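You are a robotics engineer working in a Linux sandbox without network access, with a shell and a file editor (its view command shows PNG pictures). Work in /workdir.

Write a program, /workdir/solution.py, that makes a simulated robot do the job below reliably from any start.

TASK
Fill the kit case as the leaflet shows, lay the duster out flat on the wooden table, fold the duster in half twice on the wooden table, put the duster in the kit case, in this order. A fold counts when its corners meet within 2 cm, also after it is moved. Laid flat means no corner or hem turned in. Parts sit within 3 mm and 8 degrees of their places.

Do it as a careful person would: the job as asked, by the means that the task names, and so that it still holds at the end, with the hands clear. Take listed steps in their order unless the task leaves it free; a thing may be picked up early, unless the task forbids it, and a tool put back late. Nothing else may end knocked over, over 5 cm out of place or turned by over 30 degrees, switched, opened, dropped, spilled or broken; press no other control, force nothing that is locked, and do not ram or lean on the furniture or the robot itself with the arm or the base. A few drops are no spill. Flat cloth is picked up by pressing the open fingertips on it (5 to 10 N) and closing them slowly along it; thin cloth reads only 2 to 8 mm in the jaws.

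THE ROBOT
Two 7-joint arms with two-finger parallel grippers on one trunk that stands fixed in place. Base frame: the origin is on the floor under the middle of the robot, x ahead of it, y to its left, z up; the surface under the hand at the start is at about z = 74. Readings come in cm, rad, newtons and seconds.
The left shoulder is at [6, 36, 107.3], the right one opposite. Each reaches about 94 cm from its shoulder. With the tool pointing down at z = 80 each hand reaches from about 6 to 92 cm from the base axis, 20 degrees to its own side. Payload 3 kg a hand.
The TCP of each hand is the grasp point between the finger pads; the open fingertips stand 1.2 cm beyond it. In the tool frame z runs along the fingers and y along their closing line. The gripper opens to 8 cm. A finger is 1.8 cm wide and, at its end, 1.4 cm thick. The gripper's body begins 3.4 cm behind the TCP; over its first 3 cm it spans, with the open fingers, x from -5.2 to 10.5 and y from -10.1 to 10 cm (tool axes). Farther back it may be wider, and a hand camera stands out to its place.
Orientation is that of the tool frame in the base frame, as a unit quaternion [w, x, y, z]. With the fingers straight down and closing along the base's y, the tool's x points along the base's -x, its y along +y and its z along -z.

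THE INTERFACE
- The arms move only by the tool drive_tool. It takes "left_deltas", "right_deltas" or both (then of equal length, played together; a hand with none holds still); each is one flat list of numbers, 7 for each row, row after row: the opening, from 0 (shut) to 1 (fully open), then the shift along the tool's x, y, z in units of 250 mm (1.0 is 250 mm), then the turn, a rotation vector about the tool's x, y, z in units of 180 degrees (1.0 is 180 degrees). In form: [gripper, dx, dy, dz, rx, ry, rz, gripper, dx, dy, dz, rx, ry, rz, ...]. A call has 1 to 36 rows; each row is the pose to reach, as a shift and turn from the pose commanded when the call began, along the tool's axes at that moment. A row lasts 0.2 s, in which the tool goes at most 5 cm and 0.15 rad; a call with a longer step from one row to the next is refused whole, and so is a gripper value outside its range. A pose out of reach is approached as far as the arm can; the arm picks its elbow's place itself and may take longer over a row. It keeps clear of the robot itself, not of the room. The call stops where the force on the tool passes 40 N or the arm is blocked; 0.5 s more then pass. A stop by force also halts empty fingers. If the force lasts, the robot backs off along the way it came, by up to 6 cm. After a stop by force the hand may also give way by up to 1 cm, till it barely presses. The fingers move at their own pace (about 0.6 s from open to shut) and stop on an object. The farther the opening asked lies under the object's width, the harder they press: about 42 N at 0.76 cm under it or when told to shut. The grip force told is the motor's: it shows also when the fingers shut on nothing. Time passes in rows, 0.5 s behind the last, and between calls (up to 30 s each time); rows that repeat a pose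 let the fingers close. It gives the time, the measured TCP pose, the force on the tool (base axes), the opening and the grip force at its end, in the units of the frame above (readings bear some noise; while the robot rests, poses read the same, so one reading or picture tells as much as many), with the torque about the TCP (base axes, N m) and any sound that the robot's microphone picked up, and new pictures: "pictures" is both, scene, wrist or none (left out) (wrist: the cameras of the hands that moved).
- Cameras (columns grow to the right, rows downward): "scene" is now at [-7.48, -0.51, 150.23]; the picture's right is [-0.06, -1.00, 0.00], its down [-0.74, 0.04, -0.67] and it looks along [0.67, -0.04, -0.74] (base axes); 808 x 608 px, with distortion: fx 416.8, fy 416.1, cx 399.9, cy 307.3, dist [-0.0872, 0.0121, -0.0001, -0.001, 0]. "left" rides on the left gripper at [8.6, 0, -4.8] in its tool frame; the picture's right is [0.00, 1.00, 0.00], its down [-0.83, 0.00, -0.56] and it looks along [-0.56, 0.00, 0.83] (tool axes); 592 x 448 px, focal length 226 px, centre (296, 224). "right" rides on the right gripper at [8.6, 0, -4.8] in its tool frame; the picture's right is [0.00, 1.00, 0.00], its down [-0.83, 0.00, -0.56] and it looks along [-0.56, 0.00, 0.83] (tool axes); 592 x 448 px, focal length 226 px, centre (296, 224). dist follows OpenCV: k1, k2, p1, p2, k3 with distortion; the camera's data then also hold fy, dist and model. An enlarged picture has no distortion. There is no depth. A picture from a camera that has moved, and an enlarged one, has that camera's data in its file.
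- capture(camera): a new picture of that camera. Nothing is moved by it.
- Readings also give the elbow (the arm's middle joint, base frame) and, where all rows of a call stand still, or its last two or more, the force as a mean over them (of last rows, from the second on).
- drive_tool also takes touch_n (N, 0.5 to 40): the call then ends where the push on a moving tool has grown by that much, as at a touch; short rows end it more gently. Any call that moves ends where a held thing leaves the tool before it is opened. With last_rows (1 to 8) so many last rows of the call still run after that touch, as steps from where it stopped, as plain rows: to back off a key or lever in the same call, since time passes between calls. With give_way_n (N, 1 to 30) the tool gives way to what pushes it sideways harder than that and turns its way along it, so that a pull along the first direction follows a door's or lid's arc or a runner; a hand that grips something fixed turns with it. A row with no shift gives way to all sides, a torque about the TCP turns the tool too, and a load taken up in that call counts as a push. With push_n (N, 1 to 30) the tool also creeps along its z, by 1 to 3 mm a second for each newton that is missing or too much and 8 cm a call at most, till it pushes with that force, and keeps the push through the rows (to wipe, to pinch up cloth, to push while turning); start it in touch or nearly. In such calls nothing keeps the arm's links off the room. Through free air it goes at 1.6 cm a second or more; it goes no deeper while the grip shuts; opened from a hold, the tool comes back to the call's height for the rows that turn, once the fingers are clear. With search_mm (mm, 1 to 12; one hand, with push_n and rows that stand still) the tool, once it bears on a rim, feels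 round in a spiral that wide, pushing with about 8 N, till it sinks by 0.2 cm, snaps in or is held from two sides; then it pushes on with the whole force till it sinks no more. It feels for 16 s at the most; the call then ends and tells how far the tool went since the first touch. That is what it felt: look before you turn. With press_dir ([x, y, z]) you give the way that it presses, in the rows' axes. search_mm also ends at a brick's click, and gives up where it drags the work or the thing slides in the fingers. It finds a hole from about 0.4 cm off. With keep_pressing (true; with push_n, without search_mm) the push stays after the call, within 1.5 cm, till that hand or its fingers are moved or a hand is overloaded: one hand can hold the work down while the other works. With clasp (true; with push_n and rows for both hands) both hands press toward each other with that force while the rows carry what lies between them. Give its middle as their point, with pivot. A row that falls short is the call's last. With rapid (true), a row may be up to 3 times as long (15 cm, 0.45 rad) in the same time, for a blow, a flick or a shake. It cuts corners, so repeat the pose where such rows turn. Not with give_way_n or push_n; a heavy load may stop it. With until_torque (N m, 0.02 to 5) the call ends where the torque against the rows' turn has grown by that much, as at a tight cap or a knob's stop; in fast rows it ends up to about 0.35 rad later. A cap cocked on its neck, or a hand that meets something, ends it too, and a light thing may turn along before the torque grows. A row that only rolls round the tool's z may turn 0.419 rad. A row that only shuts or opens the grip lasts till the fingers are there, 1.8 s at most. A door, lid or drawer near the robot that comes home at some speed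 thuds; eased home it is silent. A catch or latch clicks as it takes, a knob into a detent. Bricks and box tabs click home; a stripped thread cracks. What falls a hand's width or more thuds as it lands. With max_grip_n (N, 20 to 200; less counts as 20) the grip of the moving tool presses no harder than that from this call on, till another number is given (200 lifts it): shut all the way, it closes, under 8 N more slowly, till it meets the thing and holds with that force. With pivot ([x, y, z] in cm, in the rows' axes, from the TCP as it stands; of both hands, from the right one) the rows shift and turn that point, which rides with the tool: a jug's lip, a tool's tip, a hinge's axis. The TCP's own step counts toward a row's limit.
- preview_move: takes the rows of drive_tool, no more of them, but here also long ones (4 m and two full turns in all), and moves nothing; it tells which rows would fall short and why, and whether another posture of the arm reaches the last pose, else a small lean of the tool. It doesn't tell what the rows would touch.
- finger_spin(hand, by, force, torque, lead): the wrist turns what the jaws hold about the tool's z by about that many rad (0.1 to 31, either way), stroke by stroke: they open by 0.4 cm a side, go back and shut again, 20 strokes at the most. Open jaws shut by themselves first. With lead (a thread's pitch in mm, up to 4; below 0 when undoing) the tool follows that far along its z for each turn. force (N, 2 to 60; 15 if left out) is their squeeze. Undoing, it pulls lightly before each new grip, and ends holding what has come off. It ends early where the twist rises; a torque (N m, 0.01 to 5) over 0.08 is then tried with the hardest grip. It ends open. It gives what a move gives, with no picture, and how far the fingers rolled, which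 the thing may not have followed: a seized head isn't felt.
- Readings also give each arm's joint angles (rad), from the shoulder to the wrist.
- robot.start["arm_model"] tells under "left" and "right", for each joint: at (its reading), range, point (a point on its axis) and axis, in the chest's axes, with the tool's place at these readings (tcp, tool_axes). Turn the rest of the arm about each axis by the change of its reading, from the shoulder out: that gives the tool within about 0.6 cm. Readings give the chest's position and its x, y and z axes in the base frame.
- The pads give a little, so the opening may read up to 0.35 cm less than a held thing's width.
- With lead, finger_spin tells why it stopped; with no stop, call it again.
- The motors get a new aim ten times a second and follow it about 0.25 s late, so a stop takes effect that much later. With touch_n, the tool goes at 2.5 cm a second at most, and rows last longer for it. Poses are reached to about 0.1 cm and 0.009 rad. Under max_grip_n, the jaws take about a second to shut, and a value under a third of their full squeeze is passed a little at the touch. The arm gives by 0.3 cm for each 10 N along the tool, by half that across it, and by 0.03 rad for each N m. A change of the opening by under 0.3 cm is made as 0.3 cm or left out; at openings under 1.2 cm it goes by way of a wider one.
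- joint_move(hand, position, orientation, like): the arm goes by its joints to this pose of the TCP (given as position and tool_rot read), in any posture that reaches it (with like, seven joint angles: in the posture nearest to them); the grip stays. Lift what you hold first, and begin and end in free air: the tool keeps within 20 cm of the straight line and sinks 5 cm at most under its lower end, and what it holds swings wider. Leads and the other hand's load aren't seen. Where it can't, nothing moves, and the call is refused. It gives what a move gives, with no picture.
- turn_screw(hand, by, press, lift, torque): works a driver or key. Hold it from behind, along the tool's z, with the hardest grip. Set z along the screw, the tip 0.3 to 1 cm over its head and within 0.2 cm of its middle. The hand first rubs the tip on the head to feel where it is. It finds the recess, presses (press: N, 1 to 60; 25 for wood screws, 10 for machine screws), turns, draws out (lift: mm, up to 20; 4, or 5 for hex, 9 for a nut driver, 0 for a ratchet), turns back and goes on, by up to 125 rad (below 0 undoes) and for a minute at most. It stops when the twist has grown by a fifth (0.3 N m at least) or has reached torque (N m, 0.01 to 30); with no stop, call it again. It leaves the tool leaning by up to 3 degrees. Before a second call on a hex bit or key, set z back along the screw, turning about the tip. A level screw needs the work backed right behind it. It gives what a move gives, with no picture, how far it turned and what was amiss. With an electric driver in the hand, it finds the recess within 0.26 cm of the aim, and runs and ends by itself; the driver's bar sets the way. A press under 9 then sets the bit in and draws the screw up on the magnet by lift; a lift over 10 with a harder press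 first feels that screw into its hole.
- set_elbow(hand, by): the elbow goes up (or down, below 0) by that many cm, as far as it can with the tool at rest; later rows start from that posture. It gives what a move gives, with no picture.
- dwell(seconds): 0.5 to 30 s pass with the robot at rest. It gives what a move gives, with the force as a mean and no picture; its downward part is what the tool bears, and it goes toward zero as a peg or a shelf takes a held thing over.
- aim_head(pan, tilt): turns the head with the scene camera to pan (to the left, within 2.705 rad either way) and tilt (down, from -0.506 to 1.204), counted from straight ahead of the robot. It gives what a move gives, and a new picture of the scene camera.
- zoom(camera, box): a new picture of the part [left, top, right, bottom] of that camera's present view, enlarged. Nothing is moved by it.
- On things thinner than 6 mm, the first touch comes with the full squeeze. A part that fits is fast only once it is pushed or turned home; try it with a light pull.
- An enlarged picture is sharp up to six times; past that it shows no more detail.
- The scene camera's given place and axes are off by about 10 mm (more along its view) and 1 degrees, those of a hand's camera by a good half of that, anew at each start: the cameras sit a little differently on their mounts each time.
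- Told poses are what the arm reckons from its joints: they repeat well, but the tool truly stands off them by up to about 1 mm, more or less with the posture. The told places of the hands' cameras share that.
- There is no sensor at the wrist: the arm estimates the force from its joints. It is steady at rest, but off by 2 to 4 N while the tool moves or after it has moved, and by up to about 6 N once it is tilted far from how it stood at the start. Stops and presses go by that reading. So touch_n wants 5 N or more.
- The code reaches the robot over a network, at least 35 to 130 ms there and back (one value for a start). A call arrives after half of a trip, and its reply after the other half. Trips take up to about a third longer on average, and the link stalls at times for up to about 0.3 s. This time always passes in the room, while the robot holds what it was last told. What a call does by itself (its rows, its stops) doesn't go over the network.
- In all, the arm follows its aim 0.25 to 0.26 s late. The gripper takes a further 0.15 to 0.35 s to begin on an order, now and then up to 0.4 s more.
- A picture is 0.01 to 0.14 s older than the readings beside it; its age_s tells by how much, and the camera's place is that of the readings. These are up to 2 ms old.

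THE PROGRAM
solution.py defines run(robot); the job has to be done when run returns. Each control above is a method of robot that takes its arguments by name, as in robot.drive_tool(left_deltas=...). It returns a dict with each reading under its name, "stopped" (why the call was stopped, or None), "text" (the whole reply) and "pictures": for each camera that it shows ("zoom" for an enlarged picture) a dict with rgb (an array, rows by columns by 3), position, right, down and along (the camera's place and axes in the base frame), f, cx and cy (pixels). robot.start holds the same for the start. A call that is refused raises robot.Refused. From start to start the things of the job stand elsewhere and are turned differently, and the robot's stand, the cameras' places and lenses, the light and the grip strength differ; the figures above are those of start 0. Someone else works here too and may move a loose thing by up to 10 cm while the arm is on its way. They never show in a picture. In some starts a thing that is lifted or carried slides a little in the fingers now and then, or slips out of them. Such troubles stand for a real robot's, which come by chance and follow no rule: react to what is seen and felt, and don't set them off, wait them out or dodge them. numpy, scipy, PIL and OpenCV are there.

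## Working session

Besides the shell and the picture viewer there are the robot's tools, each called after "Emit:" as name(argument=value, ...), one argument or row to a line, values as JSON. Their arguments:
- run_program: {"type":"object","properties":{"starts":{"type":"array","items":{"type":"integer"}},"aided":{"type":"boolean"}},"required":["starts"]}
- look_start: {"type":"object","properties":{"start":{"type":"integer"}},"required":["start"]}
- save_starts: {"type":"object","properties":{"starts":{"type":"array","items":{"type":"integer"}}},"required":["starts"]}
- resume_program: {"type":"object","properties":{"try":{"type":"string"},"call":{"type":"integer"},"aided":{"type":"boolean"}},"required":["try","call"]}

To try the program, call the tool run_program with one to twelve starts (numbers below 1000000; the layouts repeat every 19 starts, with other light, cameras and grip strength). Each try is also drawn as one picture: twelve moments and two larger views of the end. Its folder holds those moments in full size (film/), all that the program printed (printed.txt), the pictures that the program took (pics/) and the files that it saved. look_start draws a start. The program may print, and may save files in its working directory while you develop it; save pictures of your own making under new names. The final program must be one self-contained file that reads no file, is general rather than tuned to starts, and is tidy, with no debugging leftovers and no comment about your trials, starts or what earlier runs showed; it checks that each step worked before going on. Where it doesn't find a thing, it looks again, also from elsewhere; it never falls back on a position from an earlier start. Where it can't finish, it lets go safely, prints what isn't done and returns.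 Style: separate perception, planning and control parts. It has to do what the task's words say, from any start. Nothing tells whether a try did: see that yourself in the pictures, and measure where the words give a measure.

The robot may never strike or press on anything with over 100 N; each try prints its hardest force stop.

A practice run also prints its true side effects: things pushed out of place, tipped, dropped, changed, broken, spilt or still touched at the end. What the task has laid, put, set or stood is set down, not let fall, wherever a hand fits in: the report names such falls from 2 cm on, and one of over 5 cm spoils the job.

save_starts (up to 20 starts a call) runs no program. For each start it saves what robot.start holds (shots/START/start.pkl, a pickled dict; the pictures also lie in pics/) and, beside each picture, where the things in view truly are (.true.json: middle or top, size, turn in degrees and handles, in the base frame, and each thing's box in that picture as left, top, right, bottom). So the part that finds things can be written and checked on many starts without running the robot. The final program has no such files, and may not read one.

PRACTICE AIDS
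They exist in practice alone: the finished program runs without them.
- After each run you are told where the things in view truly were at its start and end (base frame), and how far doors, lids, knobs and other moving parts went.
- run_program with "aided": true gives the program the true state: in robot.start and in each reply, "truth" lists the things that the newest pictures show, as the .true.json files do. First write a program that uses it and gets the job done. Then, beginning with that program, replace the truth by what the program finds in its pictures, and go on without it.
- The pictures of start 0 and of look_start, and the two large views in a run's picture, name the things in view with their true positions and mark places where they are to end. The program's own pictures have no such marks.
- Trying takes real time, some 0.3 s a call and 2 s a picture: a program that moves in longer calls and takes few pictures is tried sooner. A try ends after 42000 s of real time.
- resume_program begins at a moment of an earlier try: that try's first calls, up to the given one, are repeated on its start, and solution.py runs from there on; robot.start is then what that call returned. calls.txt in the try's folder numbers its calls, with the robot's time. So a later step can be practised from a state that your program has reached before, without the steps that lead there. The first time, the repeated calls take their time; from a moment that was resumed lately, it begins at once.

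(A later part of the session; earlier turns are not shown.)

```bash
cd /workdir && cat dev/work.py dev/spy.py dev/build.sh; cat src/e_sheet.py
```

```text
def mismatch():
    c = np.array(TRUTH['duster']['own_corners'])
    return np.array([[dist(a, b) for b in c] for a in c])[np.triu_indices(4, 1)].round(1)
def variant_rng(robot):
    return np.random.default_rng(int(robot.start['pictures']['scene']['rgb'][::37, ::41].astype(int).sum()))
class Logged(DusterWork):
    tag = 'x'
    def sheet_in(s, picture, z):
        s.pictures = getattr(s, 'pictures', [])[-1:] + [picture]
        return super().sheet_in(picture, z)
    def look(s, z=TABLE_Z + 0.2):
        sheet = super().look(z); t = s.table
        show_sheet(s, sheet, Plan(s.pictures[0], (t.front - 5, t.right), (t.back, t.left), 74.2, .125), s.tag)
        keep(f'look{COUNT[0]:02d}', dict(picture=raw(s.pictures[1]), truth=TRUTH.get('duster'), table=vars(s.table), tag=s.tag, case=(*s.place.case.middle, s.place.case.yaw), mount=s.eyes.mount))
        if s.tag.startswith('fold'): log('FOLDED', s.tag, sheet.sides().round(1), round(sheet.area), TRUTH.get('duster') and mismatch())
        else: log('  hems', [(round(float(c), 1), a.place.round(1).tolist(), b.place.round(1).tolist()) for c, a, b in sorted(hems(sheet), key=lambda h: h[0])[:3]])
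        return sheet
    def pinch(s, pinches, more=0.0, in_turn=False):
        mark(s, *[p.pose for p in pinches.values()]); ok = super().pinch(pinches, more, in_turn)
        log('PINCH' if ok else 'NOPINCH', s.tag, more, {h: s.arms.width(h) for h in pinches}, [(p.opening, p.push, p.pose.angles.round().astype(int).tolist(), round(wrist_bend(h, p.pose)), s.arms.readings[h + '_joint angles'][5]) for h, p in pinches.items()])
        return ok
    def drag_out(s, *a):
        s.tag = 'drag'; return super().drag_out(*a)
    def smooth(s, sheet):
        s.tag = 'smooth'; log('SMOOTH'); return super().smooth(sheet)
    def stroke(s, presses, shifts):
        mark(s, *[p.pose for p in presses.values()]); return super().stroke(presses, shifts)
    def spread(s, plan):
        s.tag = 'toward' if plan.way < 0 else 'away'; return super().spread(plan)
    def fold(s, plan, in_turn=False):
        s.tag = 'fold2' if in_turn else 'fold1'; log('PLAN', s.tag, plan and plan.centre); return super().fold(plan, in_turn)
    def stow(s, square):
        s.tag = 'stow'; return super().stow(square)
    def carry(s, steps, pace):
        ok = super().carry(steps, pace)
        if not ok: log('CARRYFAIL')
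        return ok
def tray_look(work, tag):
    case = work.place.case; c = case.place(TRAY_MIDDLE)
    work.place.go({'right': leaned_into_reach('right', Pose((c[0] - 2, c[1], 102), 0, 25))}, opening=8)
    pic = work.eyes.look('right'); pic = work.eyes.enlarge('right', pic, case.place(TRAY_MIDDLE + TRAY_HALF * np.array([[1, 1], [1, -1], [-1, 1], [-1, -1]]), 75), 2)
    keep('tray', dict(picture=raw(pic), truth=TRUTH.get('duster'), case=(*case.middle, case.yaw)))
    plan = Plan(pic, c[:2] - 13, c[:2] + 13, 75, .0625); cv2.imwrite('top_99_tray.jpg', np.uint8(np.clip(plan.rgb[::-1, ::-1, ::-1], 0, 255)))
    if TRUTH.get('duster'): log('FOLDED tray', mismatch(), (np.array(TRUTH['duster']['own_corners']) - at(c, 74)).round(1).tolist(), TRUTH['duster']['top_z'])


# ---------------------------------------------------------------- development harness
import pickle, os, traceback
LOG = open('log.txt', 'a')
def log(*a):
    print(*a, file=LOG); LOG.flush()
np.set_printoptions(precision=2, suppress=True, linewidth=220)
TRUTH = {}
class Spy:
    def __init__(s, robot):
        s.robot = robot; s.start = robot.start; s.Refused = robot.Refused; s.n = 0; s.time = 0; s.note(robot.start)
    def note(s, rep):
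        for t in rep.get('truth') or []:
            TRUTH[t['name'] + ('_top' if 'top' in t else '')] = t
    def __getattr__(s, name):
        def call(**k):
            try: rep = getattr(s.robot, name)(**k)
            except s.Refused as e: log('   REFUSED', name, str(e)[:200]); raise
            s.n += 1; s.note(rep); s.time = rep.get('time', s.time)
            if name == 'preview_move' and 'fall short' in rep['text']: log('   PREVIEW', rep['text'][:260].replace('\n', ' '))
            if name == 'drive_tool':
                H = [h for h in HANDS if h + '_deltas' in k]
                opt = {a: b for a, b in k.items() if not a.endswith('_deltas') and a != 'pictures'}
                extra = [l for l in rep['text'].split('\n') if 'short' in l or 'heard' in l or 'sound' in l or 'search' in l or 'first touch' in l]
                log(f"   #{s.n} t={rep['time']} r{len(k[H[0] + '_deltas']) // 7}", opt or '', ' | '.join(
                    f"{h[0]} {np.array(rep[h + '_position'])} a={Pose.read(rep, h).angles.round().astype(int)} F={np.array(rep[h + '_ft_force']).round().astype(int)} w={rep[h + '_gripper_width']} e={aside(rep, h)}" for h in H),
                    ('STOP ' + rep['stopped'][8:110]) if rep['stopped'] else '', *[e[:200] for e in extra])
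            elif name in ('set_elbow', 'joint_move'): log(f"   #{s.n} t={rep['time']} {name}", k['hand'], aside(rep, k['hand']), rep['stopped'] or '')
            return rep
        return call
def aside(rep, h):
    n = perp(unit((Pose.read(rep, h).place([0, 0, -20.7]) - SHOULDER[h])[:2])); return round(float((rep[h + '_elbow'] - SHOULDER[h])[:2] @ n))

COUNT = [0]
def show_sheet(work, sheet, plan, tag):
    t = TRUTH.get('duster'); COUNT[0] += 1
    im = np.clip(plan.rgb[..., ::-1], 0, 255).astype(np.uint8)[::-1, ::-1].copy()
    def px(p): return (int(im.shape[1] - 1 - (p[1] - plan.low[1]) / plan.cell), int(im.shape[0] - 1 - (p[0] - plan.low[0]) / plan.cell))
    if sheet.found:
        for tip in sheet.tips: cv2.circle(im, px(tip.place), 4, (0, 255, 0) if tip.crisp else (0, 255, 255), -1)
    if t:
        for k, p in enumerate(t['own_corners']):
            cv2.circle(im, px(p), 4, (0, 0, 255), 1); cv2.putText(im, str(k), px(p), 0, .5, (0, 0, 255), 1)
    c = px((work.table.front + 21, sheet.middle[1] if sheet.found else work.planner.lane)); R = int(26 / plan.cell)
    work.shown = (im, px, c, R, f'top_{COUNT[0]:02d}_{tag}.jpg'); mark(work)
    log('LOOK', COUNT[0], tag, 't', work.arms.readings['time'], 'call', work.arms.robot.n, 'area', round(sheet.area), 'short', sheet.found and round(sheet.shortfall(), 1), t and (t['own_corners'], t['lies_open'], t['top_z']))
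def mark(work, *poses):
    im, px, c, R, name = work.shown
    for p in poses: cv2.line(im, px(p.place([0, -2, 0])), px(p.place([0, 2, 0])), (0, 255, 0), 2)
    cv2.imwrite(name, cv2.getRectSubPix(im, (2 * R, 2 * R), (float(c[0]), float(c[1]))))
def keep(name, thing):
    pickle.dump(thing, open(name + '.pkl', 'wb'))
def raw(p): return dict(rgb=np.clip(p.rgb, 0, 255).astype(np.uint8), position=p.position, axes=p.axes, f=p.f, centre=p.centre)
#!/bin/bash
# build.sh tail.py... : the program's parts plus the harness and an experiment
cd /workdir; cat src/*.py dev/spy.py "$@" > solution.py; python3 -m py_compile solution.py && wc -l solution.py


DUSTER_SIDE = 33.3
OUTLINE_STEP = 0.25


class Tip:
    """A convex corner of the duster's outline; `crisp` if two hems lie flat and meet in it."""

    def __init__(self, index, place, angle, inward, runs=(0.0, 0.0), crisp=False):
        self.index, self.place, self.angle, self.inward = index, place, angle, inward
        self.runs, self.crisp = runs, crisp


class Sheet:
    """The duster's outline as it is seen from above."""

    def __init__(self, plan, threshold):
        self.low, self.cell = plan.low, plan.cell
        blue = cv2.GaussianBlur(blueness(plan.rgb), (0, 0), 1) * plan.seen
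        mask = ndimage.binary_opening(blue > threshold, iterations=2)
        mask = ndimage.binary_fill_holes(largest_patch(mask, blue > 0.33))
        self.area = mask.sum() * self.cell ** 2
        self.found = self.area > 60
        if not self.found:
            return
        self.cut = not ndimage.binary_erosion(plan.seen, iterations=3)[mask].all()
        self.middle = plan.places[mask].mean(0)
        self.inside = self.cell * np.where(mask, ndimage.distance_transform_edt(mask) - 0.5,
                                           0.5 - ndimage.distance_transform_edt(~mask))
        self.outline = self.trace(mask)
        self.tips = self.find_tips()

    def trace(self, mask):
        """Evenly spaced points round the mask, counter-clockwise."""
        contours = cv2.findContours(np.uint8(mask), cv2.RETR_EXTERNAL, cv2.CHAIN_APPROX_NONE)[0]
        ring = self.low + self.cell * max(contours, key=len)[:, 0, ::-1]
        if cv2.contourArea(np.float32(ring), True) < 0:
            ring = ring[::-1]
        ring = ndimage.uniform_filter1d(ring, 3, axis=0, mode="wrap")
        way = np.r_[0, np.cumsum(np.linalg.norm(np.diff(ring, axis=0), axis=1))]
        steps = np.arange(0, way[-1], OUTLINE_STEP)
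        return np.stack([np.interp(steps, way, ring[:, k]) for k in (0, 1)], 1)

    def depth(self, points):
        """How far points lie inside the outline."""
        cells = (np.asarray(points, float)[..., :2] - self.low) / self.cell
        return ndimage.map_coordinates(self.inside, np.moveaxis(np.atleast_2d(cells), -1, 0),
                                       order=1, cval=-9.0)

    def stretch(self, first, count):
        return self.outline[(first + np.sign(count) * np.arange(abs(count) + 1)) % len(self.outline)]

    @staticmethod
    def bulge(line):
        """How far a stretch of the outline strays from its chord."""
        return float(np.abs((line - line[0]) @ perp(unit(line[-1] - line[0]))).max())

    def straight_run(self, index, way):
        count = 8
        while count < 150 and self.bulge(self.stretch(index, way * (count + 4))) < 0.8:
            count += 4
        return count * OUTLINE_STEP

    def find_tips(self, span=12):
        ahead, behind = (np.roll(self.outline, k, 0) - self.outline for k in (-span, span))
        angles = np.degrees(np.arctan2(behind[:, 1], behind[:, 0])
                            - np.arctan2(ahead[:, 1], ahead[:, 0])) % 360
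        sharpest = ndimage.minimum_filter1d(angles, 2 * span + 1, mode="wrap")
        return [Tip(i, self.outline[i], angles[i], heading(bearing(ahead[i]) + angles[i] / 2),
                    (self.straight_run(i, -1), self.straight_run(i, 1)), self.is_crisp(i))
                for i in np.flatnonzero((angles == sharpest) & (angles < 140))]

    def is_crisp(self, index):
        sides = [self.stretch(index + 4 * way, 28 * way) for way in (-1, 1)]
        ways = [unit(side[-6:].mean(0) - side[:6].mean(0)) for side in sides]
        across = [side @ perp(way) for side, way in zip(sides, ways)]
        if max(np.abs(values - values.mean()).max() for values in across) > 0.19 or abs(
                ways[0] @ ways[1]) > 0.3:
            return False
        apex = np.linalg.solve([perp(way) for way in ways], [values.mean() for values in across])
        return dist(apex, self.outline[index]) < 0.55

    def tip_near(self, point):
        return min(self.tips, key=lambda tip: dist(tip.place, point[:2]))

    def tip_at(self, index):
        """Any point of the outline, treated as a tip."""
        index %= len(self.outline)
        along = unit(self.stretch(index, 8)[-1] - self.stretch(index, -8)[-1])
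        return Tip(index, self.outline[index], 180.0, perp(along))

    def quadrilateral(self):
        """The corners of the four straight lines that most of the outline follows.

        They run counter-clockwise from the far right one.
        """
        box = cv2.boxPoints(cv2.minAreaRect(np.float32(self.outline)))
        angles = wrap(bearing(box[1] - box[0]), 90) + np.array([0.0, 90, 180, 270])
        offsets = (self.outline @ heading(angles)).max(0)
        for _ in range(3):
            side = (self.outline @ heading(angles) - offsets).argmax(1)
            fit = optimize.least_squares(
                lambda q: np.r_[(self.outline * heading(q[4:][side]).T).sum(1) - q[side],
                                (q[4:] - angles) / 20],
                [*offsets, *angles], loss="soft_l1", f_scale=0.2).x
            offsets, angles = fit[:4], fit[4:]
        return np.array([np.linalg.solve(heading(angles[[k - 1, k]]).T, offsets[[k - 1, k]])
                         for k in range(4)])

    def sides(self):
        corners = self.quadrilateral()
        return np.linalg.norm(corners - np.roll(corners, 1, 0), axis=1)

    def bluntness(self):
        """How far the outline keeps away from a corner of its four sides, at its worst."""
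        return float(-self.depth(self.quadrilateral()).min())

    def shortfall(self):
        """How far the outline falls short of the duster's full spread, at its worst."""
        corners = self.quadrilateral()
        rim = np.linspace(corners, np.roll(corners, 1, 0), 20).reshape(-1, 2)
        return float(max(-self.depth(rim).min(), (DUSTER_SIDE - self.sides().min()) * 0.6))

    def reach(self, start, way):
        """How far the outline lies from a point inside it, in the direction `way`."""
        lengths = np.arange(0, 50, 0.05)
        return float(lengths[np.argmax(self.depth(start + np.outer(lengths, way)) < 0)])

    def middle_line(self):
        """For the duster folded once, its hems toward the robot: the middles of its crease and hems.

        None if the outline isn't that of a half.
        """
        corners, sides = self.quadrilateral(), self.sides()
        if np.abs(sides[1::2] - DUSTER_SIDE).max() > 1.5 or np.abs(sides[::2] - 16).max() > 1.7:
            return None
        crease, hem = corners[:2].mean(0), corners[2:].mean(0)
        out = unit(hem - crease)
        beyond = min(self.reach(hem - out * 4 + perp(out) * aside, out) for aside in (-4.6, 4.6)) - 4
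        return crease, hem + out * beyond

    def is_quarter(self):
        """Whether the outline is that of the duster neatly folded twice."""
        return bool(np.all(np.abs(self.sides() - 16.4) < 1.3) and self.area < 287)
```

Emit:
resume_program(
  try="054_start3",
  call=120,
  aided=true,
)

```text
start 3: the program ran to its end; ended at 275 s after 37 calls; force stops 0; side effects: none; picture: runs/064_start3/film.png
truly, at the start (base frame, cm): contact fluid bottle middle [63.5, -51.5, 78.3], turned -150.0 degrees; swab tube middle [58.4, -43.5, 78.3], turned -45.0 degrees; polish tin middle [91.9, -31.8, 76.8], turned -74.0 degrees; dust brush middle [57.1, -49.9, 77.8], turned -62.0 degrees; cleaning cartridge middle [48.5, -53.0, 77.3], turned 149.0 degrees; duster middle [61.0, 26.1, 76.1], its own corners [[58.7, 19.7, 74.1], [49.6, 27.2, 74.1], [65.3, 23.2, 79.4], [67.6, 18.2, 74.1]], 22% lying open; wooden table top [75.0, -1.5, 74.0], turned 90.0 degrees; kit case top [55.7, -29.0, 74.4], turned 90.0 degrees; kit case middle [60.0, -29.0, 76.0], turned -90.0 degrees
truly, at the end (base frame, cm): contact fluid bottle middle [63.5, -51.5, 78.3], turned -150.0 degrees; swab tube middle [58.4, -43.5, 78.3], turned -45.0 degrees; polish tin middle [91.9, -31.8, 76.8], turned -74.0 degrees; dust brush middle [57.1, -49.9, 77.8], turned -62.0 degrees; cleaning cartridge middle [48.5, -53.0, 77.3], turned 149.0 degrees; duster middle [53.8, 6.0, 74.3], its own corners [[46.0, 22.3, 74.4], [45.3, 22.6, 74.3], [45.5, -10.5, 74.3], [46.9, -10.3, 74.3]], 51% lying open; wooden table top [75.0, -1.5, 74.0], turned 90.0 degrees; kit case top [55.7, -29.0, 74.4], turned 90.0 degrees; kit case middle [60.0, -29.0, 76.0], turned -90.0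 degrees
```

```bash
cd /workdir && grep -v '^   #' runs/064_start3/log.txt | cut -c1-420 | tail -20; cat runs/064_start3/printed.txt | tail -3; ls runs/064_start3
```

```text
LOOK 1 foldp t 216.0 call 4 area 560 short 10.1 ([[46.7, 22.8, 74.4], [45.7, 22.8, 74.4], [46.2, -11.0, 74.1], [47.0, -10.7, 74.3]], 0.52, 75.3)
FOLDED foldp [16.5 33.7 16.5 33.4] 560 [ 1.  33.8 33.5 33.8 33.5  0.9]
SAMPLE {'k': 0, 'H': {'lean': 20.0, 'edge': 0.85, 'opening': 6.8, 'push': 15.0}, 'C': {'lean': 10.0, 'opening': 6.8, 'push': 15.0, 'edge': 2.5}, 'wl': 1.13, 'wr': 0.49, 'wl2': 1.12, 'wr2': 0.44, 'b': [-0.45, -0.1, -0.5], 'gather': [3.5, 3.4, 3.1, 3.0], 'side': [1.0, 1.0, -1.0, -1.0], 'layer': 'x', 'stopped': False}
LOOK 2 foldp t 255.2 call 23 area 545 short 10.3 ([[46.0, 22.3, 74.4], [45.3, 22.6, 74.3], [45.5, -10.5, 74.3], [46.9, -10.3, 74.3]], 0.51, 75.8)
FOLDED foldp [16.4 33.2 16.2 33. ] 545 [ 0.8 32.8 32.6 33.1 32.9  1.4]
   PREVIEW left hand would fall short: row 5 (row 5: the arm would meet the other arm; short by 7.0 cm and 0.0 rad; another posture of the arm reaches the last pose)
   PREVIEW left hand would fall short: row 5 (row 5: the arm would meet the other arm; short by 19.1 cm and 0.0 rad; another posture of the arm reaches the last pose)
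NOAPPROACH
LOOK 3 foldp t 274.6 call 37 area 545 short 10.3 ([[46.0, 22.3, 74.4], [45.3, 22.6, 74.3], [45.5, -10.5, 74.3], [46.9, -10.3, 74.3]], 0.51, 75.8)
FOLDED foldp [16.4 33.2 16.2 33. ] 545 [ 0.8 32.8 32.6 33.1 32.9  1.4]
calls.txt
film
film.png
log.txt
look01.pkl
look02.pkl
look03.pkl
pics
pin_00_l.jpg
pin_00_r.jpg
printed.txt
solution.py
top_01_foldp.jpg
top_02_foldp.jpg
top_03_foldp.jpg
```

```bash
cd /workdir && dev/build.sh dev/work.py dev/d4.py
```

```text
2536 solution.py
```

Emit:
run_program(
  starts=[0,1,2,3,4,5,6,7,8,9,10,11],
  aided=true,
)

```text
start 0: the program ran to its end; ended at 424 s after 222 calls; force stops 1, the hardest at 52 N; side effects: none; picture: runs/065_start0/film.png
truly, at the start (base frame, cm): contact fluid bottle middle [50.6, -56.9, 78.3], turned -3.0 degrees; swab tube middle [69.2, -50.6, 78.3], turned 2.0 degrees; polish tin middle [42.2, -56.1, 76.8], turned 97.0 degrees; dust brush middle [64.4, -53.1, 77.8], turned -86.0 degrees; cleaning cartridge middle [83.7, -44.5, 77.3], turned -151.0 degrees; duster middle [63.3, 26.4, 76.1], its own corners [[58.1, 19.7, 74.2], [51.3, 28.1, 74.8], [67.1, 22.5, 79.4], [64.8, 20.5, 74.1]], 21% lying open; wooden table top [70.0, -6.5, 74.0], turned 90.0 degrees; kit case top [50.7, -34.0, 74.4], turned 90.0 degrees; leaflet middle [87.5, -15.6, 87.3], turned -93.0 degrees; kit case middle [55.0, -34.0, 76.0], turned -90.0 degrees
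truly, at the end (base frame, cm): contact fluid bottle middle [50.6, -56.9, 78.3], turned -3.0 degrees; swab tube middle [69.2, -50.6, 78.3], turned 2.0 degrees; polish tin middle [42.2, -56.1, 76.8], turned 97.0 degrees; dust brush middle [64.4, -53.1, 77.8], turned -86.0 degrees; cleaning cartridge middle [83.7, -44.5, 77.3], turned -151.0 degrees; duster middle [49.0, 5.6, 74.5], its own corners [[42.7, 20.8, 74.1], [42.3, 18.6, 74.3], [38.1, -6.1, 74.4], [38.8, -6.3, 74.1]], 44% lying open; wooden table top [70.0, -6.5, 74.0], turned 90.0 degrees; kit case top [50.7, -34.0, 74.4], turned 90.0 degrees; kit case middle [55.0, -34.0, 76.0], turned -90.0 degrees
done

start 1: the program ran to its end; ended at 579 s after 306 calls; force stops 0; side effects: none; picture: runs/065_start1/film.png
truly, at the start (base frame, cm): contact fluid bottle middle [61.5, -61.2, 78.3], turned -57.0 degrees; swab tube middle [52.5, -67.8, 78.3], turned -130.0 degrees; polish tin middle [45.0, -66.7, 76.8], turned 165.0 degrees; dust brush middle [52.0, -62.2, 77.8], turned -112.0 degrees; cleaning cartridge middle [63.4, -66.7, 77.3], turned -12.0 degrees; duster middle [62.5, 19.4, 76.2], its own corners [[62.4, 13.8, 74.1], [51.6, 16.0, 74.1], [65.2, 17.0, 79.5], [71.6, 14.5, 74.1]], 21% lying open; wooden table top [70.0, -16.5, 74.0], turned 90.0 degrees; kit case top [50.7, -44.0, 74.4], turned 90.0 degrees
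truly, at the end (base frame, cm): contact fluid bottle middle [61.5, -61.2, 78.3], turned -57.0 degrees; swab tube middle [52.5, -67.8, 78.3], turned -130.0 degrees; polish tin middle [45.0, -66.7, 76.8], turned 165.0 degrees; dust brush middle [52.0, -62.2, 77.8], turned -112.0 degrees; cleaning cartridge middle [63.4, -66.7, 77.3], turned -12.0 degrees; duster middle [46.4, 12.8, 75.3], its own corners [[53.0, 30.6, 74.7], [49.3, 6.9, 74.2], [39.2, -2.7, 75.7], [48.7, 6.8, 76.5]], 36% lying open; wooden table top [70.0, -16.5, 74.0], turned 90.0 degrees; kit case top [50.7, -44.0, 74.4], turned 90.0 degrees; grey supply plug middle [56.0, 50.9, 74.6], turned -180.0 degrees; grey supply plug middle [66.0, 48.9, 74.6], turned -180.0 degrees; white phono plug middle [61.0, 60.0, 74.6], turned -180.0 degrees; red phono plug middle [51.0, 64.0, 74.6], turned -180.0 degrees; yellow phono plug middle [71.0, 63.0, 74.6], turned -180.0 degrees
unfinished time

start 2: the program ran to its end; ended at 565 s after 257 calls; force stops 1, the hardest at 53 N; side effects: none; picture: runs/065_start2/film.png
truly, at the start (base frame, cm): contact fluid bottle middle [45.0, -57.0, 78.3], turned -132.0 degrees; swab tube middle [70.4, -60.9, 78.3], turned -67.0 degrees; polish tin middle [76.8, -51.9, 76.8], turned -117.0 degrees; dust brush middle [58.1, -61.4, 77.8], turned -55.0 degrees; cleaning cartridge middle [45.8, -64.0, 77.3], turned -150.0 degrees; duster middle [53.9, 13.9, 76.3], its own corners [[52.9, 7.3, 74.1], [42.3, 11.8, 74.1], [56.3, 11.0, 80.0], [65.8, 10.7, 74.1]], 21% lying open; wooden table top [65.0, -11.5, 74.0], turned 90.0 degrees; kit case top [45.7, -39.0, 74.4], turned 90.0 degrees; leaflet middle [78.6, -15.1, 87.3], turned -84.0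 degrees; kit case middle [50.0, -39.0, 76.0], turned -90.0 degrees
truly, at the end (base frame, cm): contact fluid bottle middle [45.0, -57.0, 78.3], turned -132.0 degrees; swab tube middle [70.4, -60.9, 78.3], turned -67.0 degrees; polish tin middle [76.8, -51.9, 76.8], turned -117.0 degrees; dust brush middle [58.1, -61.4, 77.8], turned -55.0 degrees; cleaning cartridge middle [45.8, -64.0, 77.3], turned -150.0 degrees; duster middle [38.2, 0.5, 74.7], its own corners [[40.7, -8.4, 74.2], [40.5, -20.4, 74.5], [56.6, 7.1, 74.1], [33.4, 22.0, 74.9]], 62% lying open; wooden table top [65.0, -11.5, 74.0], turned 90.0 degrees; kit case top [45.7, -39.0, 74.4], turned 90.0 degrees; kit case middle [50.0, -39.0, 76.0], turned -90.0 degrees; grey supply plug middle [51.0, 55.9, 74.6], turned -180.0 degrees; leaflet middle [78.6, -15.1, 87.3], turned -84.0 degrees; grey supply plug middle [61.0, 53.9, 74.6], turned -180.0 degrees
unfinished time

start 3: the program ran to its end; ended at 617 s after 315 calls; force stops 1, the hardest at 43 N; side effects: none; picture: runs/065_start3/film.png
truly, at the start (base frame, cm): contact fluid bottle middle [63.5, -51.5, 78.3], turned -150.0 degrees; swab tube middle [58.4, -43.5, 78.3], turned -45.0 degrees; polish tin middle [91.9, -31.8, 76.8], turned -74.0 degrees; dust brush middle [57.1, -49.9, 77.8], turned -62.0 degrees; cleaning cartridge middle [48.5, -53.0, 77.3], turned 149.0 degrees; duster middle [61.0, 26.1, 76.1], its own corners [[58.7, 19.7, 74.1], [49.6, 27.2, 74.1], [65.3, 23.2, 79.4], [67.6, 18.2, 74.1]], 22% lying open; wooden table top [75.0, -1.5, 74.0], turned 90.0 degrees; kit case top [55.7, -29.0, 74.4], turned 90.0 degrees; kit case middle [60.0, -29.0, 76.0], turned -90.0 degrees
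truly, at the end (base frame, cm): contact fluid bottle middle [63.5, -51.5, 78.3], turned -150.0 degrees; swab tube middle [58.4, -43.5, 78.3], turned -45.0 degrees; polish tin middle [91.9, -31.8, 76.8], turned -74.0 degrees; dust brush middle [57.1, -49.9, 77.8], turned -62.0 degrees; cleaning cartridge middle [48.5, -53.0, 77.3], turned 149.0 degrees; duster middle [54.2, 4.7, 74.4], its own corners [[44.1, 19.3, 74.1], [44.1, 18.3, 74.9], [48.4, -11.7, 74.1], [50.2, -12.9, 74.5]], 48% lying open; wooden table top [75.0, -1.5, 74.0], turned 90.0 degrees; kit case top [55.7, -29.0, 74.4], turned 90.0 degrees; kit case middle [60.0, -29.0, 76.0], turned -90.0 degrees
done

start 4: the program ran to its end; ended at 193 s after 120 calls; force stops 0; side effects: duster on the floor; picture: runs/065_start4/film.png
truly, at the start (base frame, cm): contact fluid bottle middle [46.1, -61.3, 78.3], turned -86.0 degrees; swab tube middle [65.8, -58.1, 78.3], turned 113.0 degrees; polish tin middle [38.8, -61.4, 76.8], turned 128.0 degrees; dust brush middle [46.2, -54.9, 77.8], turned -90.0 degrees; cleaning cartridge middle [74.5, -60.2, 77.3], turned 81.0 degrees; duster middle [58.6, 15.0, 75.9], its own corners [[55.3, 8.7, 74.1], [46.8, 16.4, 74.7], [61.1, 11.7, 78.4], [67.6, 7.0, 74.5]], 22% lying open; wooden table top [65.0, -11.5, 74.0], turned 90.0 degrees; kit case top [45.7, -39.0, 74.4], turned 90.0 degrees; leaflet middle [77.6, -9.7, 87.3], turned -90.0 degrees; kit case middle [50.0, -39.0, 76.0], turned -90.0 degrees
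truly, at the end (base frame, cm): contact fluid bottle middle [46.1, -61.3, 78.3], turned -86.0 degrees; swab tube middle [65.8, -58.1, 78.3], turned 113.0 degrees; polish tin middle [38.8, -61.4, 76.8], turned 128.0 degrees; dust brush middle [46.2, -54.9, 77.8], turned -90.0 degrees; cleaning cartridge middle [74.5, -60.2, 77.3], turned 81.0 degrees; duster middle [29.2, 27.1, 1.8], its own corners [[32.4, 15.4, 0.1], [33.1, 23.7, 0.2], [30.7, 18.7, 0.1], [35.7, 36.2, 0.1]], 22% lying open; wooden table top [65.0, -11.5, 74.0], turned 90.0 degrees; kit case top [45.7, -39.0, 74.4], turned 90.0 degrees; kit case middle [50.0, -39.0, 76.0], turned -90.0 degrees; grey supply plug middle [51.0, 55.9, 74.6], turned -180.0 degrees
unfinished the duster can't be found

start 5: the program ran to its end; ended at 423 s after 220 calls; force stops 3, the hardest at 48 N; side effects: none; picture: runs/065_start5/film.png
truly, at the start (base frame, cm): contact fluid bottle middle [42.9, -75.0, 78.3], turned 29.0 degrees; swab tube middle [37.5, -67.2, 78.3], turned -101.0 degrees; polish tin middle [79.7, -67.6, 76.8], turned -94.0 degrees; dust brush middle [48.9, -69.4, 77.8], turned -101.0 degrees; cleaning cartridge middle [69.4, -71.5, 77.3], turned -70.0 degrees; duster middle [59.5, 15.6, 76.4], its own corners [[56.2, 10.4, 74.1], [48.2, 18.0, 74.1], [62.5, 12.9, 80.1], [63.0, 8.5, 74.1]], 20% lying open; wooden table top [65.0, -21.5, 74.0], turned 90.0 degrees; kit case top [45.7, -49.0, 74.4], turned 90.0 degrees
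truly, at the end (base frame, cm): contact fluid bottle middle [42.9, -75.0, 78.3], turned 29.0 degrees; swab tube middle [37.5, -67.2, 78.3], turned -101.0 degrees; polish tin middle [79.7, -67.6, 76.8], turned -94.0 degrees; dust brush middle [48.9, -69.4, 77.8], turned -101.0 degrees; cleaning cartridge middle [69.4, -71.5, 77.3], turned -70.0 degrees; duster middle [50.3, 4.3, 74.5], its own corners [[43.0, -9.8, 74.5], [41.7, 17.3, 74.4], [41.7, 19.2, 74.1], [44.8, -10.6, 75.3]], 45% lying open; wooden table top [65.0, -21.5, 74.0], turned 90.0 degrees; kit case top [45.7, -49.0, 74.4], turned 90.0 degrees; kit case middle [50.0, -49.0, 76.0], turned -90.0 degrees
done

start 6: the program ran to its end; ended at 603 s after 264 calls; force stops 0; side effects: none; picture: runs/065_start6/film.png
truly, at the start (base frame, cm): contact fluid bottle middle [81.4, -53.9, 78.3], turned -150.0 degrees; swab tube middle [53.0, -52.8, 78.3], turned 63.0 degrees; polish tin middle [65.0, -51.5, 76.8], turned -90.0 degrees; dust brush middle [59.9, -44.9, 77.8], turned -106.0 degrees; cleaning cartridge middle [81.2, -42.0, 77.3], turned 61.0 degrees; duster middle [69.0, 32.7, 76.3], its own corners [[65.5, 28.8, 74.4], [56.9, 30.0, 74.6], [72.0, 30.8, 79.5], [80.8, 29.2, 74.1]], 22% lying open; wooden table top [75.0, -1.5, 74.0], turned 90.0 degrees; kit case top [55.7, -29.0, 74.4], turned 90.0 degrees; kit case middle [60.0, -29.0, 76.0], turned -90.0 degrees; leaflet middle [92.5, -11.2, 87.3], turned -92.0 degrees
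truly, at the end (base frame, cm): contact fluid bottle middle [81.4, -53.9, 78.3], turned -150.0 degrees; swab tube middle [53.0, -52.8, 78.3], turned 63.0 degrees; polish tin middle [65.0, -51.5, 76.8], turned -90.0 degrees; dust brush middle [59.9, -44.9, 77.8], turned -106.0 degrees; cleaning cartridge middle [81.2, -42.0, 77.3], turned 61.0 degrees; duster middle [61.7, 7.1, 74.3], its own corners [[47.3, -10.5, 75.2], [44.9, 22.7, 74.5], [76.3, 23.9, 75.3], [79.3, -5.2, 76.3]], 88% lying open; wooden table top [75.0, -1.5, 74.0], turned 90.0 degrees; kit case top [55.7, -29.0, 74.4], turned 90.0 degrees; leaflet middle [92.5, -11.2, 87.3], turned -92.0 degrees; kit case middle [60.0, -29.0, 76.0], turned -90.0 degrees; grey supply plug middle [71.0, 63.9, 74.6], turned -180.0 degrees
unfinished time

start 7: the program ran to its end; ended at 474 s after 217 calls; force stops 0; side effects: none; picture: runs/065_start7/film.png
truly, at the start (base frame, cm): contact fluid bottle middle [87.7, -38.9, 78.3], turned 146.0 degrees; swab tube middle [84.2, -49.2, 78.3], turned 1.0 degrees; polish tin middle [84.4, -56.4, 76.8], turned 124.0 degrees; dust brush middle [65.5, -50.1, 77.8], turned -85.0 degrees; cleaning cartridge middle [68.4, -58.9, 77.3], turned -150.0 degrees; duster middle [76.7, 29.7, 76.1], its own corners [[73.7, 25.4, 74.1], [65.5, 32.1, 74.1], [76.0, 27.1, 79.3], [83.0, 18.0, 74.1]], 24% lying open; wooden table top [80.0, -6.5, 74.0], turned 90.0 degrees; kit case top [60.7, -34.0, 74.4], turned 90.0 degrees; kit case middle [65.0, -34.0, 76.0], turned -90.0 degrees
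truly, at the end (base frame, cm): contact fluid bottle middle [87.7, -38.9, 78.3], turned 146.0 degrees; swab tube middle [84.2, -49.2, 78.3], turned 1.0 degrees; polish tin middle [84.4, -56.4, 76.8], turned 124.0 degrees; dust brush middle [65.5, -50.1, 77.8], turned -85.0 degrees; cleaning cartridge middle [68.4, -58.9, 77.3], turned -150.0 degrees; duster middle [59.2, 5.2, 74.5], its own corners [[51.1, 18.3, 74.1], [52.3, 20.5, 74.1], [51.9, -9.7, 74.1], [51.5, -8.8, 74.3]], 43% lying open; wooden table top [80.0, -6.5, 74.0], turned 90.0 degrees; kit case top [60.7, -34.0, 74.4], turned 90.0 degrees; kit case middle [65.0, -34.0, 76.0], turned -90.0 degrees
done

start 8: the program ran to its end; ended at 593 s after 315 calls; force stops 1, the hardest at 44 N; side effects: none; picture: runs/065_start8/film.png
truly, at the start (base frame, cm): contact fluid bottle middle [61.4, -52.0, 78.3], turned 59.0 degrees; swab tube middle [69.1, -49.1, 78.3], turned -98.0 degrees; polish tin middle [75.4, -35.1, 76.8], turned -173.0 degrees; dust brush middle [47.6, -47.9, 77.8], turned -123.0 degrees; cleaning cartridge middle [37.8, -46.7, 77.3], turned -95.0 degrees; duster middle [61.7, 25.6, 76.2], its own corners [[57.2, 21.5, 74.1], [50.8, 31.9, 74.1], [62.4, 22.9, 78.6], [67.3, 16.1, 74.1]], 23% lying open; wooden table top [65.0, -1.5, 74.0], turned 90.0 degrees; kit case top [45.7, -29.0, 74.4], turned 90.0 degrees; kit case middle [50.0, -29.0, 76.0], turned -90.0 degrees; leaflet middle [82.7, -3.2, 87.3], turned -85.0 degrees
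truly, at the end (base frame, cm): contact fluid bottle middle [61.4, -52.0, 78.3], turned 59.0 degrees; swab tube middle [69.1, -49.1, 78.3], turned -98.0 degrees; polish tin middle [75.4, -35.1, 76.8], turned -173.0 degrees; dust brush middle [47.6, -47.9, 77.8], turned -123.0 degrees; cleaning cartridge middle [37.8, -46.7, 77.3], turned -95.0 degrees; duster middle [50.6, 10.2, 74.4], its own corners [[43.8, 23.8, 74.2], [45.7, 26.2, 74.7], [40.2, -3.0, 74.5], [40.4, -2.8, 74.6]], 45% lying open; wooden table top [65.0, -1.5, 74.0], turned 90.0 degrees; kit case top [45.7, -29.0, 74.4], turned 90.0 degrees; kit case middle [50.0, -29.0, 76.0], turned -90.0 degrees
done

start 9: the program ran to its end; ended at 539 s after 271 calls; force stops 0; side effects: none; picture: runs/065_start9/film.png
truly, at the start (base frame, cm): contact fluid bottle middle [84.0, -58.7, 78.3], turned 156.0 degrees; swab tube middle [80.0, -47.0, 78.3], turned -41.0 degrees; polish tin middle [80.8, -40.2, 76.8], turned -7.0 degrees; dust brush middle [71.0, -48.4, 77.8], turned -66.0 degrees; cleaning cartridge middle [54.0, -55.4, 77.3], turned 122.0 degrees; duster middle [62.0, 27.8, 76.2], its own corners [[60.0, 21.7, 74.1], [50.9, 27.5, 74.5], [62.5, 25.3, 80.5], [67.3, 19.5, 74.1]], 22% lying open; wooden table top [75.0, -6.5, 74.0], turned 90.0 degrees; kit case top [55.7, -34.0, 74.4], turned 90.0 degrees; kit case middle [60.0, -34.0, 76.0], turned -90.0 degrees
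truly, at the end (base frame, cm): contact fluid bottle middle [84.0, -58.7, 78.3], turned 156.0 degrees; swab tube middle [80.0, -47.0, 78.3], turned -41.0 degrees; polish tin middle [80.8, -40.2, 76.8], turned -7.0 degrees; dust brush middle [71.0, -48.4, 77.8], turned -66.0 degrees; cleaning cartridge middle [54.0, -55.4, 77.3], turned 122.0 degrees; duster middle [55.7, 2.4, 74.3], its own corners [[50.8, -15.8, 74.3], [50.7, -14.5, 74.3], [46.0, 17.9, 74.3], [45.7, 17.4, 74.3]], 50% lying open; wooden table top [75.0, -6.5, 74.0], turned 90.0 degrees; kit case top [55.7, -34.0, 74.4], turned 90.0 degrees; kit case middle [60.0, -34.0, 76.0], turned -90.0 degrees
done

start 10: the program ran to its end; ended at 741 s after 353 calls; force stops 0; side effects: none; picture: runs/065_start10/film.png
truly, at the start (base frame, cm): contact fluid bottle middle [69.7, -52.5, 78.3], turned 113.0 degrees; swab tube middle [63.2, -48.7, 78.3], turned -24.0 degrees; polish tin middle [41.2, -57.0, 76.8], turned -98.0 degrees; dust brush middle [67.6, -57.3, 77.8], turned -67.0 degrees; cleaning cartridge middle [41.7, -49.4, 77.3], turned 80.0 degrees; duster middle [55.6, 30.5, 76.0], its own corners [[54.5, 21.9, 74.1], [44.4, 28.0, 74.1], [55.9, 27.4, 78.2], [63.0, 23.5, 74.1]], 22% lying open; wooden table top [70.0, -6.5, 74.0], turned 90.0 degrees; kit case top [50.7, -34.0, 74.4], turned 90.0 degrees; kit case middle [55.0, -34.0, 76.0], turned -90.0 degrees
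truly, at the end (base frame, cm): contact fluid bottle middle [69.7, -52.5, 78.3], turned 113.0 degrees; swab tube middle [63.2, -48.7, 78.3], turned -24.0 degrees; polish tin middle [41.2, -57.0, 76.8], turned -98.0 degrees; dust brush middle [67.6, -57.3, 77.8], turned -67.0 degrees; cleaning cartridge middle [41.7, -49.4, 77.3], turned 80.0 degrees; duster middle [49.0, 3.4, 74.4], its own corners [[41.6, -11.0, 74.9], [41.4, -11.1, 74.8], [40.1, 18.9, 74.6], [40.0, 17.1, 74.1]], 46% lying open; wooden table top [70.0, -6.5, 74.0], turned 90.0 degrees; kit case top [50.7, -34.0, 74.4], turned 90.0 degrees; kit case middle [55.0, -34.0, 76.0], turned -90.0 degrees
done

start 11: the program ran to its end; ended at 579 s after 284 calls; force stops 0; side effects: none; picture: runs/065_start11/film.png
truly, at the start (base frame, cm): contact fluid bottle middle [50.0, -56.3, 78.3], turned -64.0 degrees; swab tube middle [40.6, -53.7, 78.3], turned 161.0 degrees; polish tin middle [63.2, -63.5, 76.8], turned -124.0 degrees; dust brush middle [66.8, -57.5, 77.8], turned -114.0 degrees; cleaning cartridge middle [79.5, -50.5, 77.3], turned -37.0 degrees; duster middle [67.7, 25.0, 76.2], its own corners [[64.9, 20.2, 74.1], [55.4, 24.3, 74.1], [70.9, 22.7, 79.2], [75.3, 18.9, 74.1]], 23% lying open; wooden table top [70.0, -11.5, 74.0], turned 90.0 degrees; kit case top [50.7, -39.0, 74.4], turned 90.0 degrees; leaflet middle [88.3, -10.4, 87.3], turned -82.0 degrees
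truly, at the end (base frame, cm): contact fluid bottle middle [50.0, -56.3, 78.3], turned -64.0 degrees; swab tube middle [40.6, -53.7, 78.3], turned 161.0 degrees; polish tin middle [63.2, -63.5, 76.8], turned -124.0 degrees; dust brush middle [66.8, -57.5, 77.8], turned -114.0 degrees; cleaning cartridge middle [79.5, -50.5, 77.3], turned -37.0 degrees; duster middle [53.6, 1.6, 74.6], its own corners [[65.2, -16.2, 74.1], [64.9, 14.4, 75.3], [37.1, 12.8, 75.0], [36.2, -11.1, 74.1]], 75% lying open; wooden table top [70.0, -11.5, 74.0], turned 90.0 degrees; kit case top [50.7, -39.0, 74.4], turned 90.0 degrees; kit case middle [55.0, -39.0, 76.0], turned -90.0 degrees; grey supply plug middle [56.0, 55.9, 74.6], turned -180.0 degrees
unfinished time
```

```bash
cd /workdir && cat dev/brief.py && python3 dev/brief.py 065 | cut -c1-400; grep -h -c SAMPLE runs/065_start*/log.txt | tr '\n' ' '
```

```text
import sys,glob,re
run=sys.argv[1]
for d in sorted(glob.glob(f'runs/{run}_*'),key=lambda d:int(d.split('start')[1].split('_')[0])):
    if len(sys.argv)>2 and d.split('start')[1] not in sys.argv[2:]: continue
    out=[]
    for l in open(d+'/log.txt'):
        if l.startswith('LOOK'):
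            m=re.search(r'LOOK (\d+) .* area (\d+) short (\S+)',l); out.append(f"[{m[1]}:{m[2]}"+(f"/{m[3]}" if int(m[2])>950 else '')+"]")
        elif l.startswith('STAGE'): break
        elif l.startswith('PINCH'):
            w=re.findall(r"'(l|r)\w+': ([\d.]+)",l); out.append(l.split()[1][:2]+l.split()[1][4:5].strip('abcdefghijklmnopqrstuvwxyz')+':'+','.join(a+b.lstrip('0') for a,b in w))
        elif l.startswith('FOLDED'): out.append('{'+re.sub(r'\s+',' ',l[7:].strip()).split('[[')[0]+'}')
        elif l.startswith('SMOOTH'): out.append('sm')
        elif l.startswith('CARRYFAIL'): out.append('CF')
        elif l.startswith('NOPINCH'): out.append('NP')
        elif l.startswith('   PREVIEW'): out.append('pv')
        elif l.startswith('   REFUSED'): out.append('REF')
        elif l.startswith('Traceback'): out.append('CRASH')
        elif 'joint_move' in l: out.append('jm')
        elif 'STOP' in l and 'touch_n' not in l: out.append('!'+l.split('STOP')[1].split(':')[1][:30].strip()+'!')
    print(d.split('start')[1],' '.join(o for o in out if o))
0 [1:217] dr:l.42 [2:336] to:l.38,r.24 [3:475] aw:l.26,r.2 [4:1067/0.7] fo1:r.24,l.23 [5:550] {fold1 [16.3 33.1 16.5 33.1] 550 [ 1. 33.6 33.5 33.5 33.4 0.9]} [6:544] {foldp [16.1 33.7 16.3 32.8] 544 [ 0.9 33.2 32.9 32.9 32.7 0.8]} [7:531] {foldp [16.4 32. 16. 33.1] 531 [ 0.8 33.4 33.2 32.7 32.5 0.8]} !the force on the tool passed! [8:521] {foldp [16.2 31.9 16.6 30.9] 521 [ 1.2 31.2 30.8 30.2 29.7 
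1 [1:213] dr:l.44 [2:349] to:l.67,r.26 [3:288] dr:l.18 [4:354] to:l.26,r.26 [5:549] aw:l.15,r.41 [6:1028/2.6] jm jm aw:l.3,r.22 [7:1030/1.0] sm [8:1050/1.2] sm [9:1051/1.3] to:l.22,r.3 [10:996/1.8] sm [11:1029/1.4] sm [12:1054/1.2] to:l.22,r.26 [13:924] aw:l.41,r.22 [14:935] pv pv jm jm pv pv pv NP [15:936] dr:l.26
2 [1:223] dr:l.48 [2:485] to:l.37,r.54 [3:599] to:l.17,r.37 [4:702] !the held thing left the tool;! to:l.37,r.51 [5:714] aw:l.34,r.41 [6:784] to:l.24,r.37 [7:795] !the held thing left the tool;! aw:l.24,r.31 [8:869] to:l.0,r.34 to:l.0 [9:820] to:l.27,r1.16 [10:907] !the force on the tool passed! to:l.24,r.41 [11:835] dr:l.41 [12:429] to:l.27,r.31
3 [1:223] dr:l.49 [2:430] to:l.49,r.34 [3:552] to:l.25,r.18 [4:927] aw:l.23,r.22 [5:1056/1.4] sm [6:1100/0.5] fo1:r.3,l.29 [7:584] {fold1 [16.2 33.3 17.8 35.3] 584 [ 4.2 35.6 33.7 33.5 31.6 2.1]} aw:l.0,r.22 aw:l.22 [8:652] to:l.28,r.0 to:r.17 [9:1034/1.6] sm [10:1093/0.6] fo1:r.26,l.3 [11:549] {fold1 [15.8 33.4 16.6 33.6] 549 [ 1. 33.7 33.8 33.3 33.4 1.5]} [12:537] {foldp [16.2 32.4 16.3 33. ] 53
4 [1:242] dr:l.29 [2:481] to:l.17,r.23 [3:462] aw:l.2,r.0 aw:r.0 jm
5 [1:201] dr:l.34 [2:395] to:l.27,r.23 [3:594] aw:l.0,r.25 aw:l.19 [4:1067/1.1] sm [5:1092/0.9] sm !the force on the tool passed! [6:1102/0.9] fo1:r.23,l.23 [7:555] {fold1 [16.4 33.4 16.5 33.5] 555 [33.2 33.7 1.5 1.1 31.9 32.4]} jm jm [8:533] {foldp [16.2 31.6 16.5 33.1] 533 [32.1 33. 1.5 0.9 30.9 31.7]} !the force on the tool passed! [9:514] {foldp [16.5 29.2 16.2 33.8] 514 [31.4 33.1 1.2 1.7 30.
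6 [1:236] dr:l.35 [2:355] to:l.48,r.26 [3:438] aw:l.26,r.22 [4:513] to:l.38,r.19 [5:478] jm jm NP [6:479] to:l.42,r.26 [7:434] dr:l.29 [8:391] to:l.26,r.9 [9:323] dr:l1.12 [10:269] to:l.29,r1.06 [11:511] aw:l.26,r.29 [12:673] to:l.38,r.19 [13:656] aw:l.26,r.26
7 [1:252] dr:l.42 [2:431] to:l.24,r.31 [3:523] aw:l.22,r.26 [4:1059/1.2] sm [5:1097/0.3] fo1:r.29,l.24 [6:556] {fold1 [16.5 33.5 16.2 33.9] 556 [ 2. 34.5 33.5 33.8 32.8 1.1]} [7:543] {foldp [16.7 32.8 15.9 33.4] 543 [ 1. 33.7 32.6 33.7 32.7 1.1]} [8:543] {foldp [16.6 32.2 16.1 33.5] 543 [ 0.9 33.7 32.4 33.7 32.3 1.5]} [9:492] {foldp [16.2 29.1 16.4 30.9] 492 [ 0.5 30.7 29.9 31.1 30.3 0.8]} [10:494
8 [1:244] dr:l.54 [2:381] !the held thing left the tool;! to:l.26,r.35 [3:678] aw:l.26,r.22 [4:1051/1.6] sm [5:1098/0.3] fo1:r.29,l.26 [6:559] {fold1 [16.5 33.5 16.4 34. ] 559 [ 1.6 34.4 33.4 33.8 32.8 1.3]} [7:547] {foldp [16.4 32.7 16.4 33.4] 547 [ 1.3 33.7 32.5 33.5 32.3 1.3]} pv pv jm jm pv [8:547] {foldp [16.3 32.7 16.4 33.5] 547 [ 1.3 33.7 32.5 33.5 32.3 1.3]} !the held thing left the tool;!
9 [1:225] dr:l.41 [2:447] to:l.31,r.32 [3:396] aw:l.43,r.32 [4:666] aw:l.41,r.28 [5:791] to:l.2,r.41 [6:910] pv aw:l.22,r.22 [7:1051/1.2] sm [8:1094/1.0] sm [9:1099/1.0] to:l.27,r.18 [10:1051/1.2] sm [11:1102/0.3] fo1:r.25,l.24 [12:549] {fold1 [16.1 33. 16.5 33.7] 549 [ 1.1 34. 33.6 33.4 33. 0.6]} [13:530] {foldp [15.8 32.2 16.3 33.1] 530 [ 1.1 33.2 32.9 32.6 32.2 0.5]} [14:538] {foldp [16.1 31.8 
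10 [1:230] dr:l.44 [2:427] to:l.4,r.32 [3:392] to:l.48,r.52 [4:346] dr:l.44 [5:369] to:l.96,r.36 [6:439] aw:l.16,r.36 jm [7:537] to:l.36,r.48 [8:726] to:l.24,r.28 [9:772] aw:l.24,r.28 [10:933] to:l.16,r.4 [11:921] aw:l.2,r.2 [12:1082/0.8] sm [13:1112/0.3] fo1:r.24,l.24 [14:560] {fold1 [16.5 33.7 16.5 33.4] 560 [ 1.1 33.7 32.7 33.8 32.9 1.2]} [15:523] {foldp [16.3 32.8 16.3 30.9] 523 [ 0.7 31. 30.1
11 [1:243] dr:l.53 [2:452] to:l.42,r.0 to:r.17 [3:469] aw:l.24,r.32 [4:883] to:l.28,r.24 [5:912] to:l.28,r.32 [6:955/3.1] aw:l.17,r.24 [7:1029/2.5] aw:l.28,r.17 [8:1017/2.6] to:l.24,r.24 [9:1003/1.7] sm [10:1105/1.6] sm [11:1106/1.6] to:l.24,r.17 [12:939] to:l.35,r.0 to:r.0 [13:880] to:l.49,r.0 to:r.0
6 0 4 0 0 5 0 3 0 5 8 2 
```

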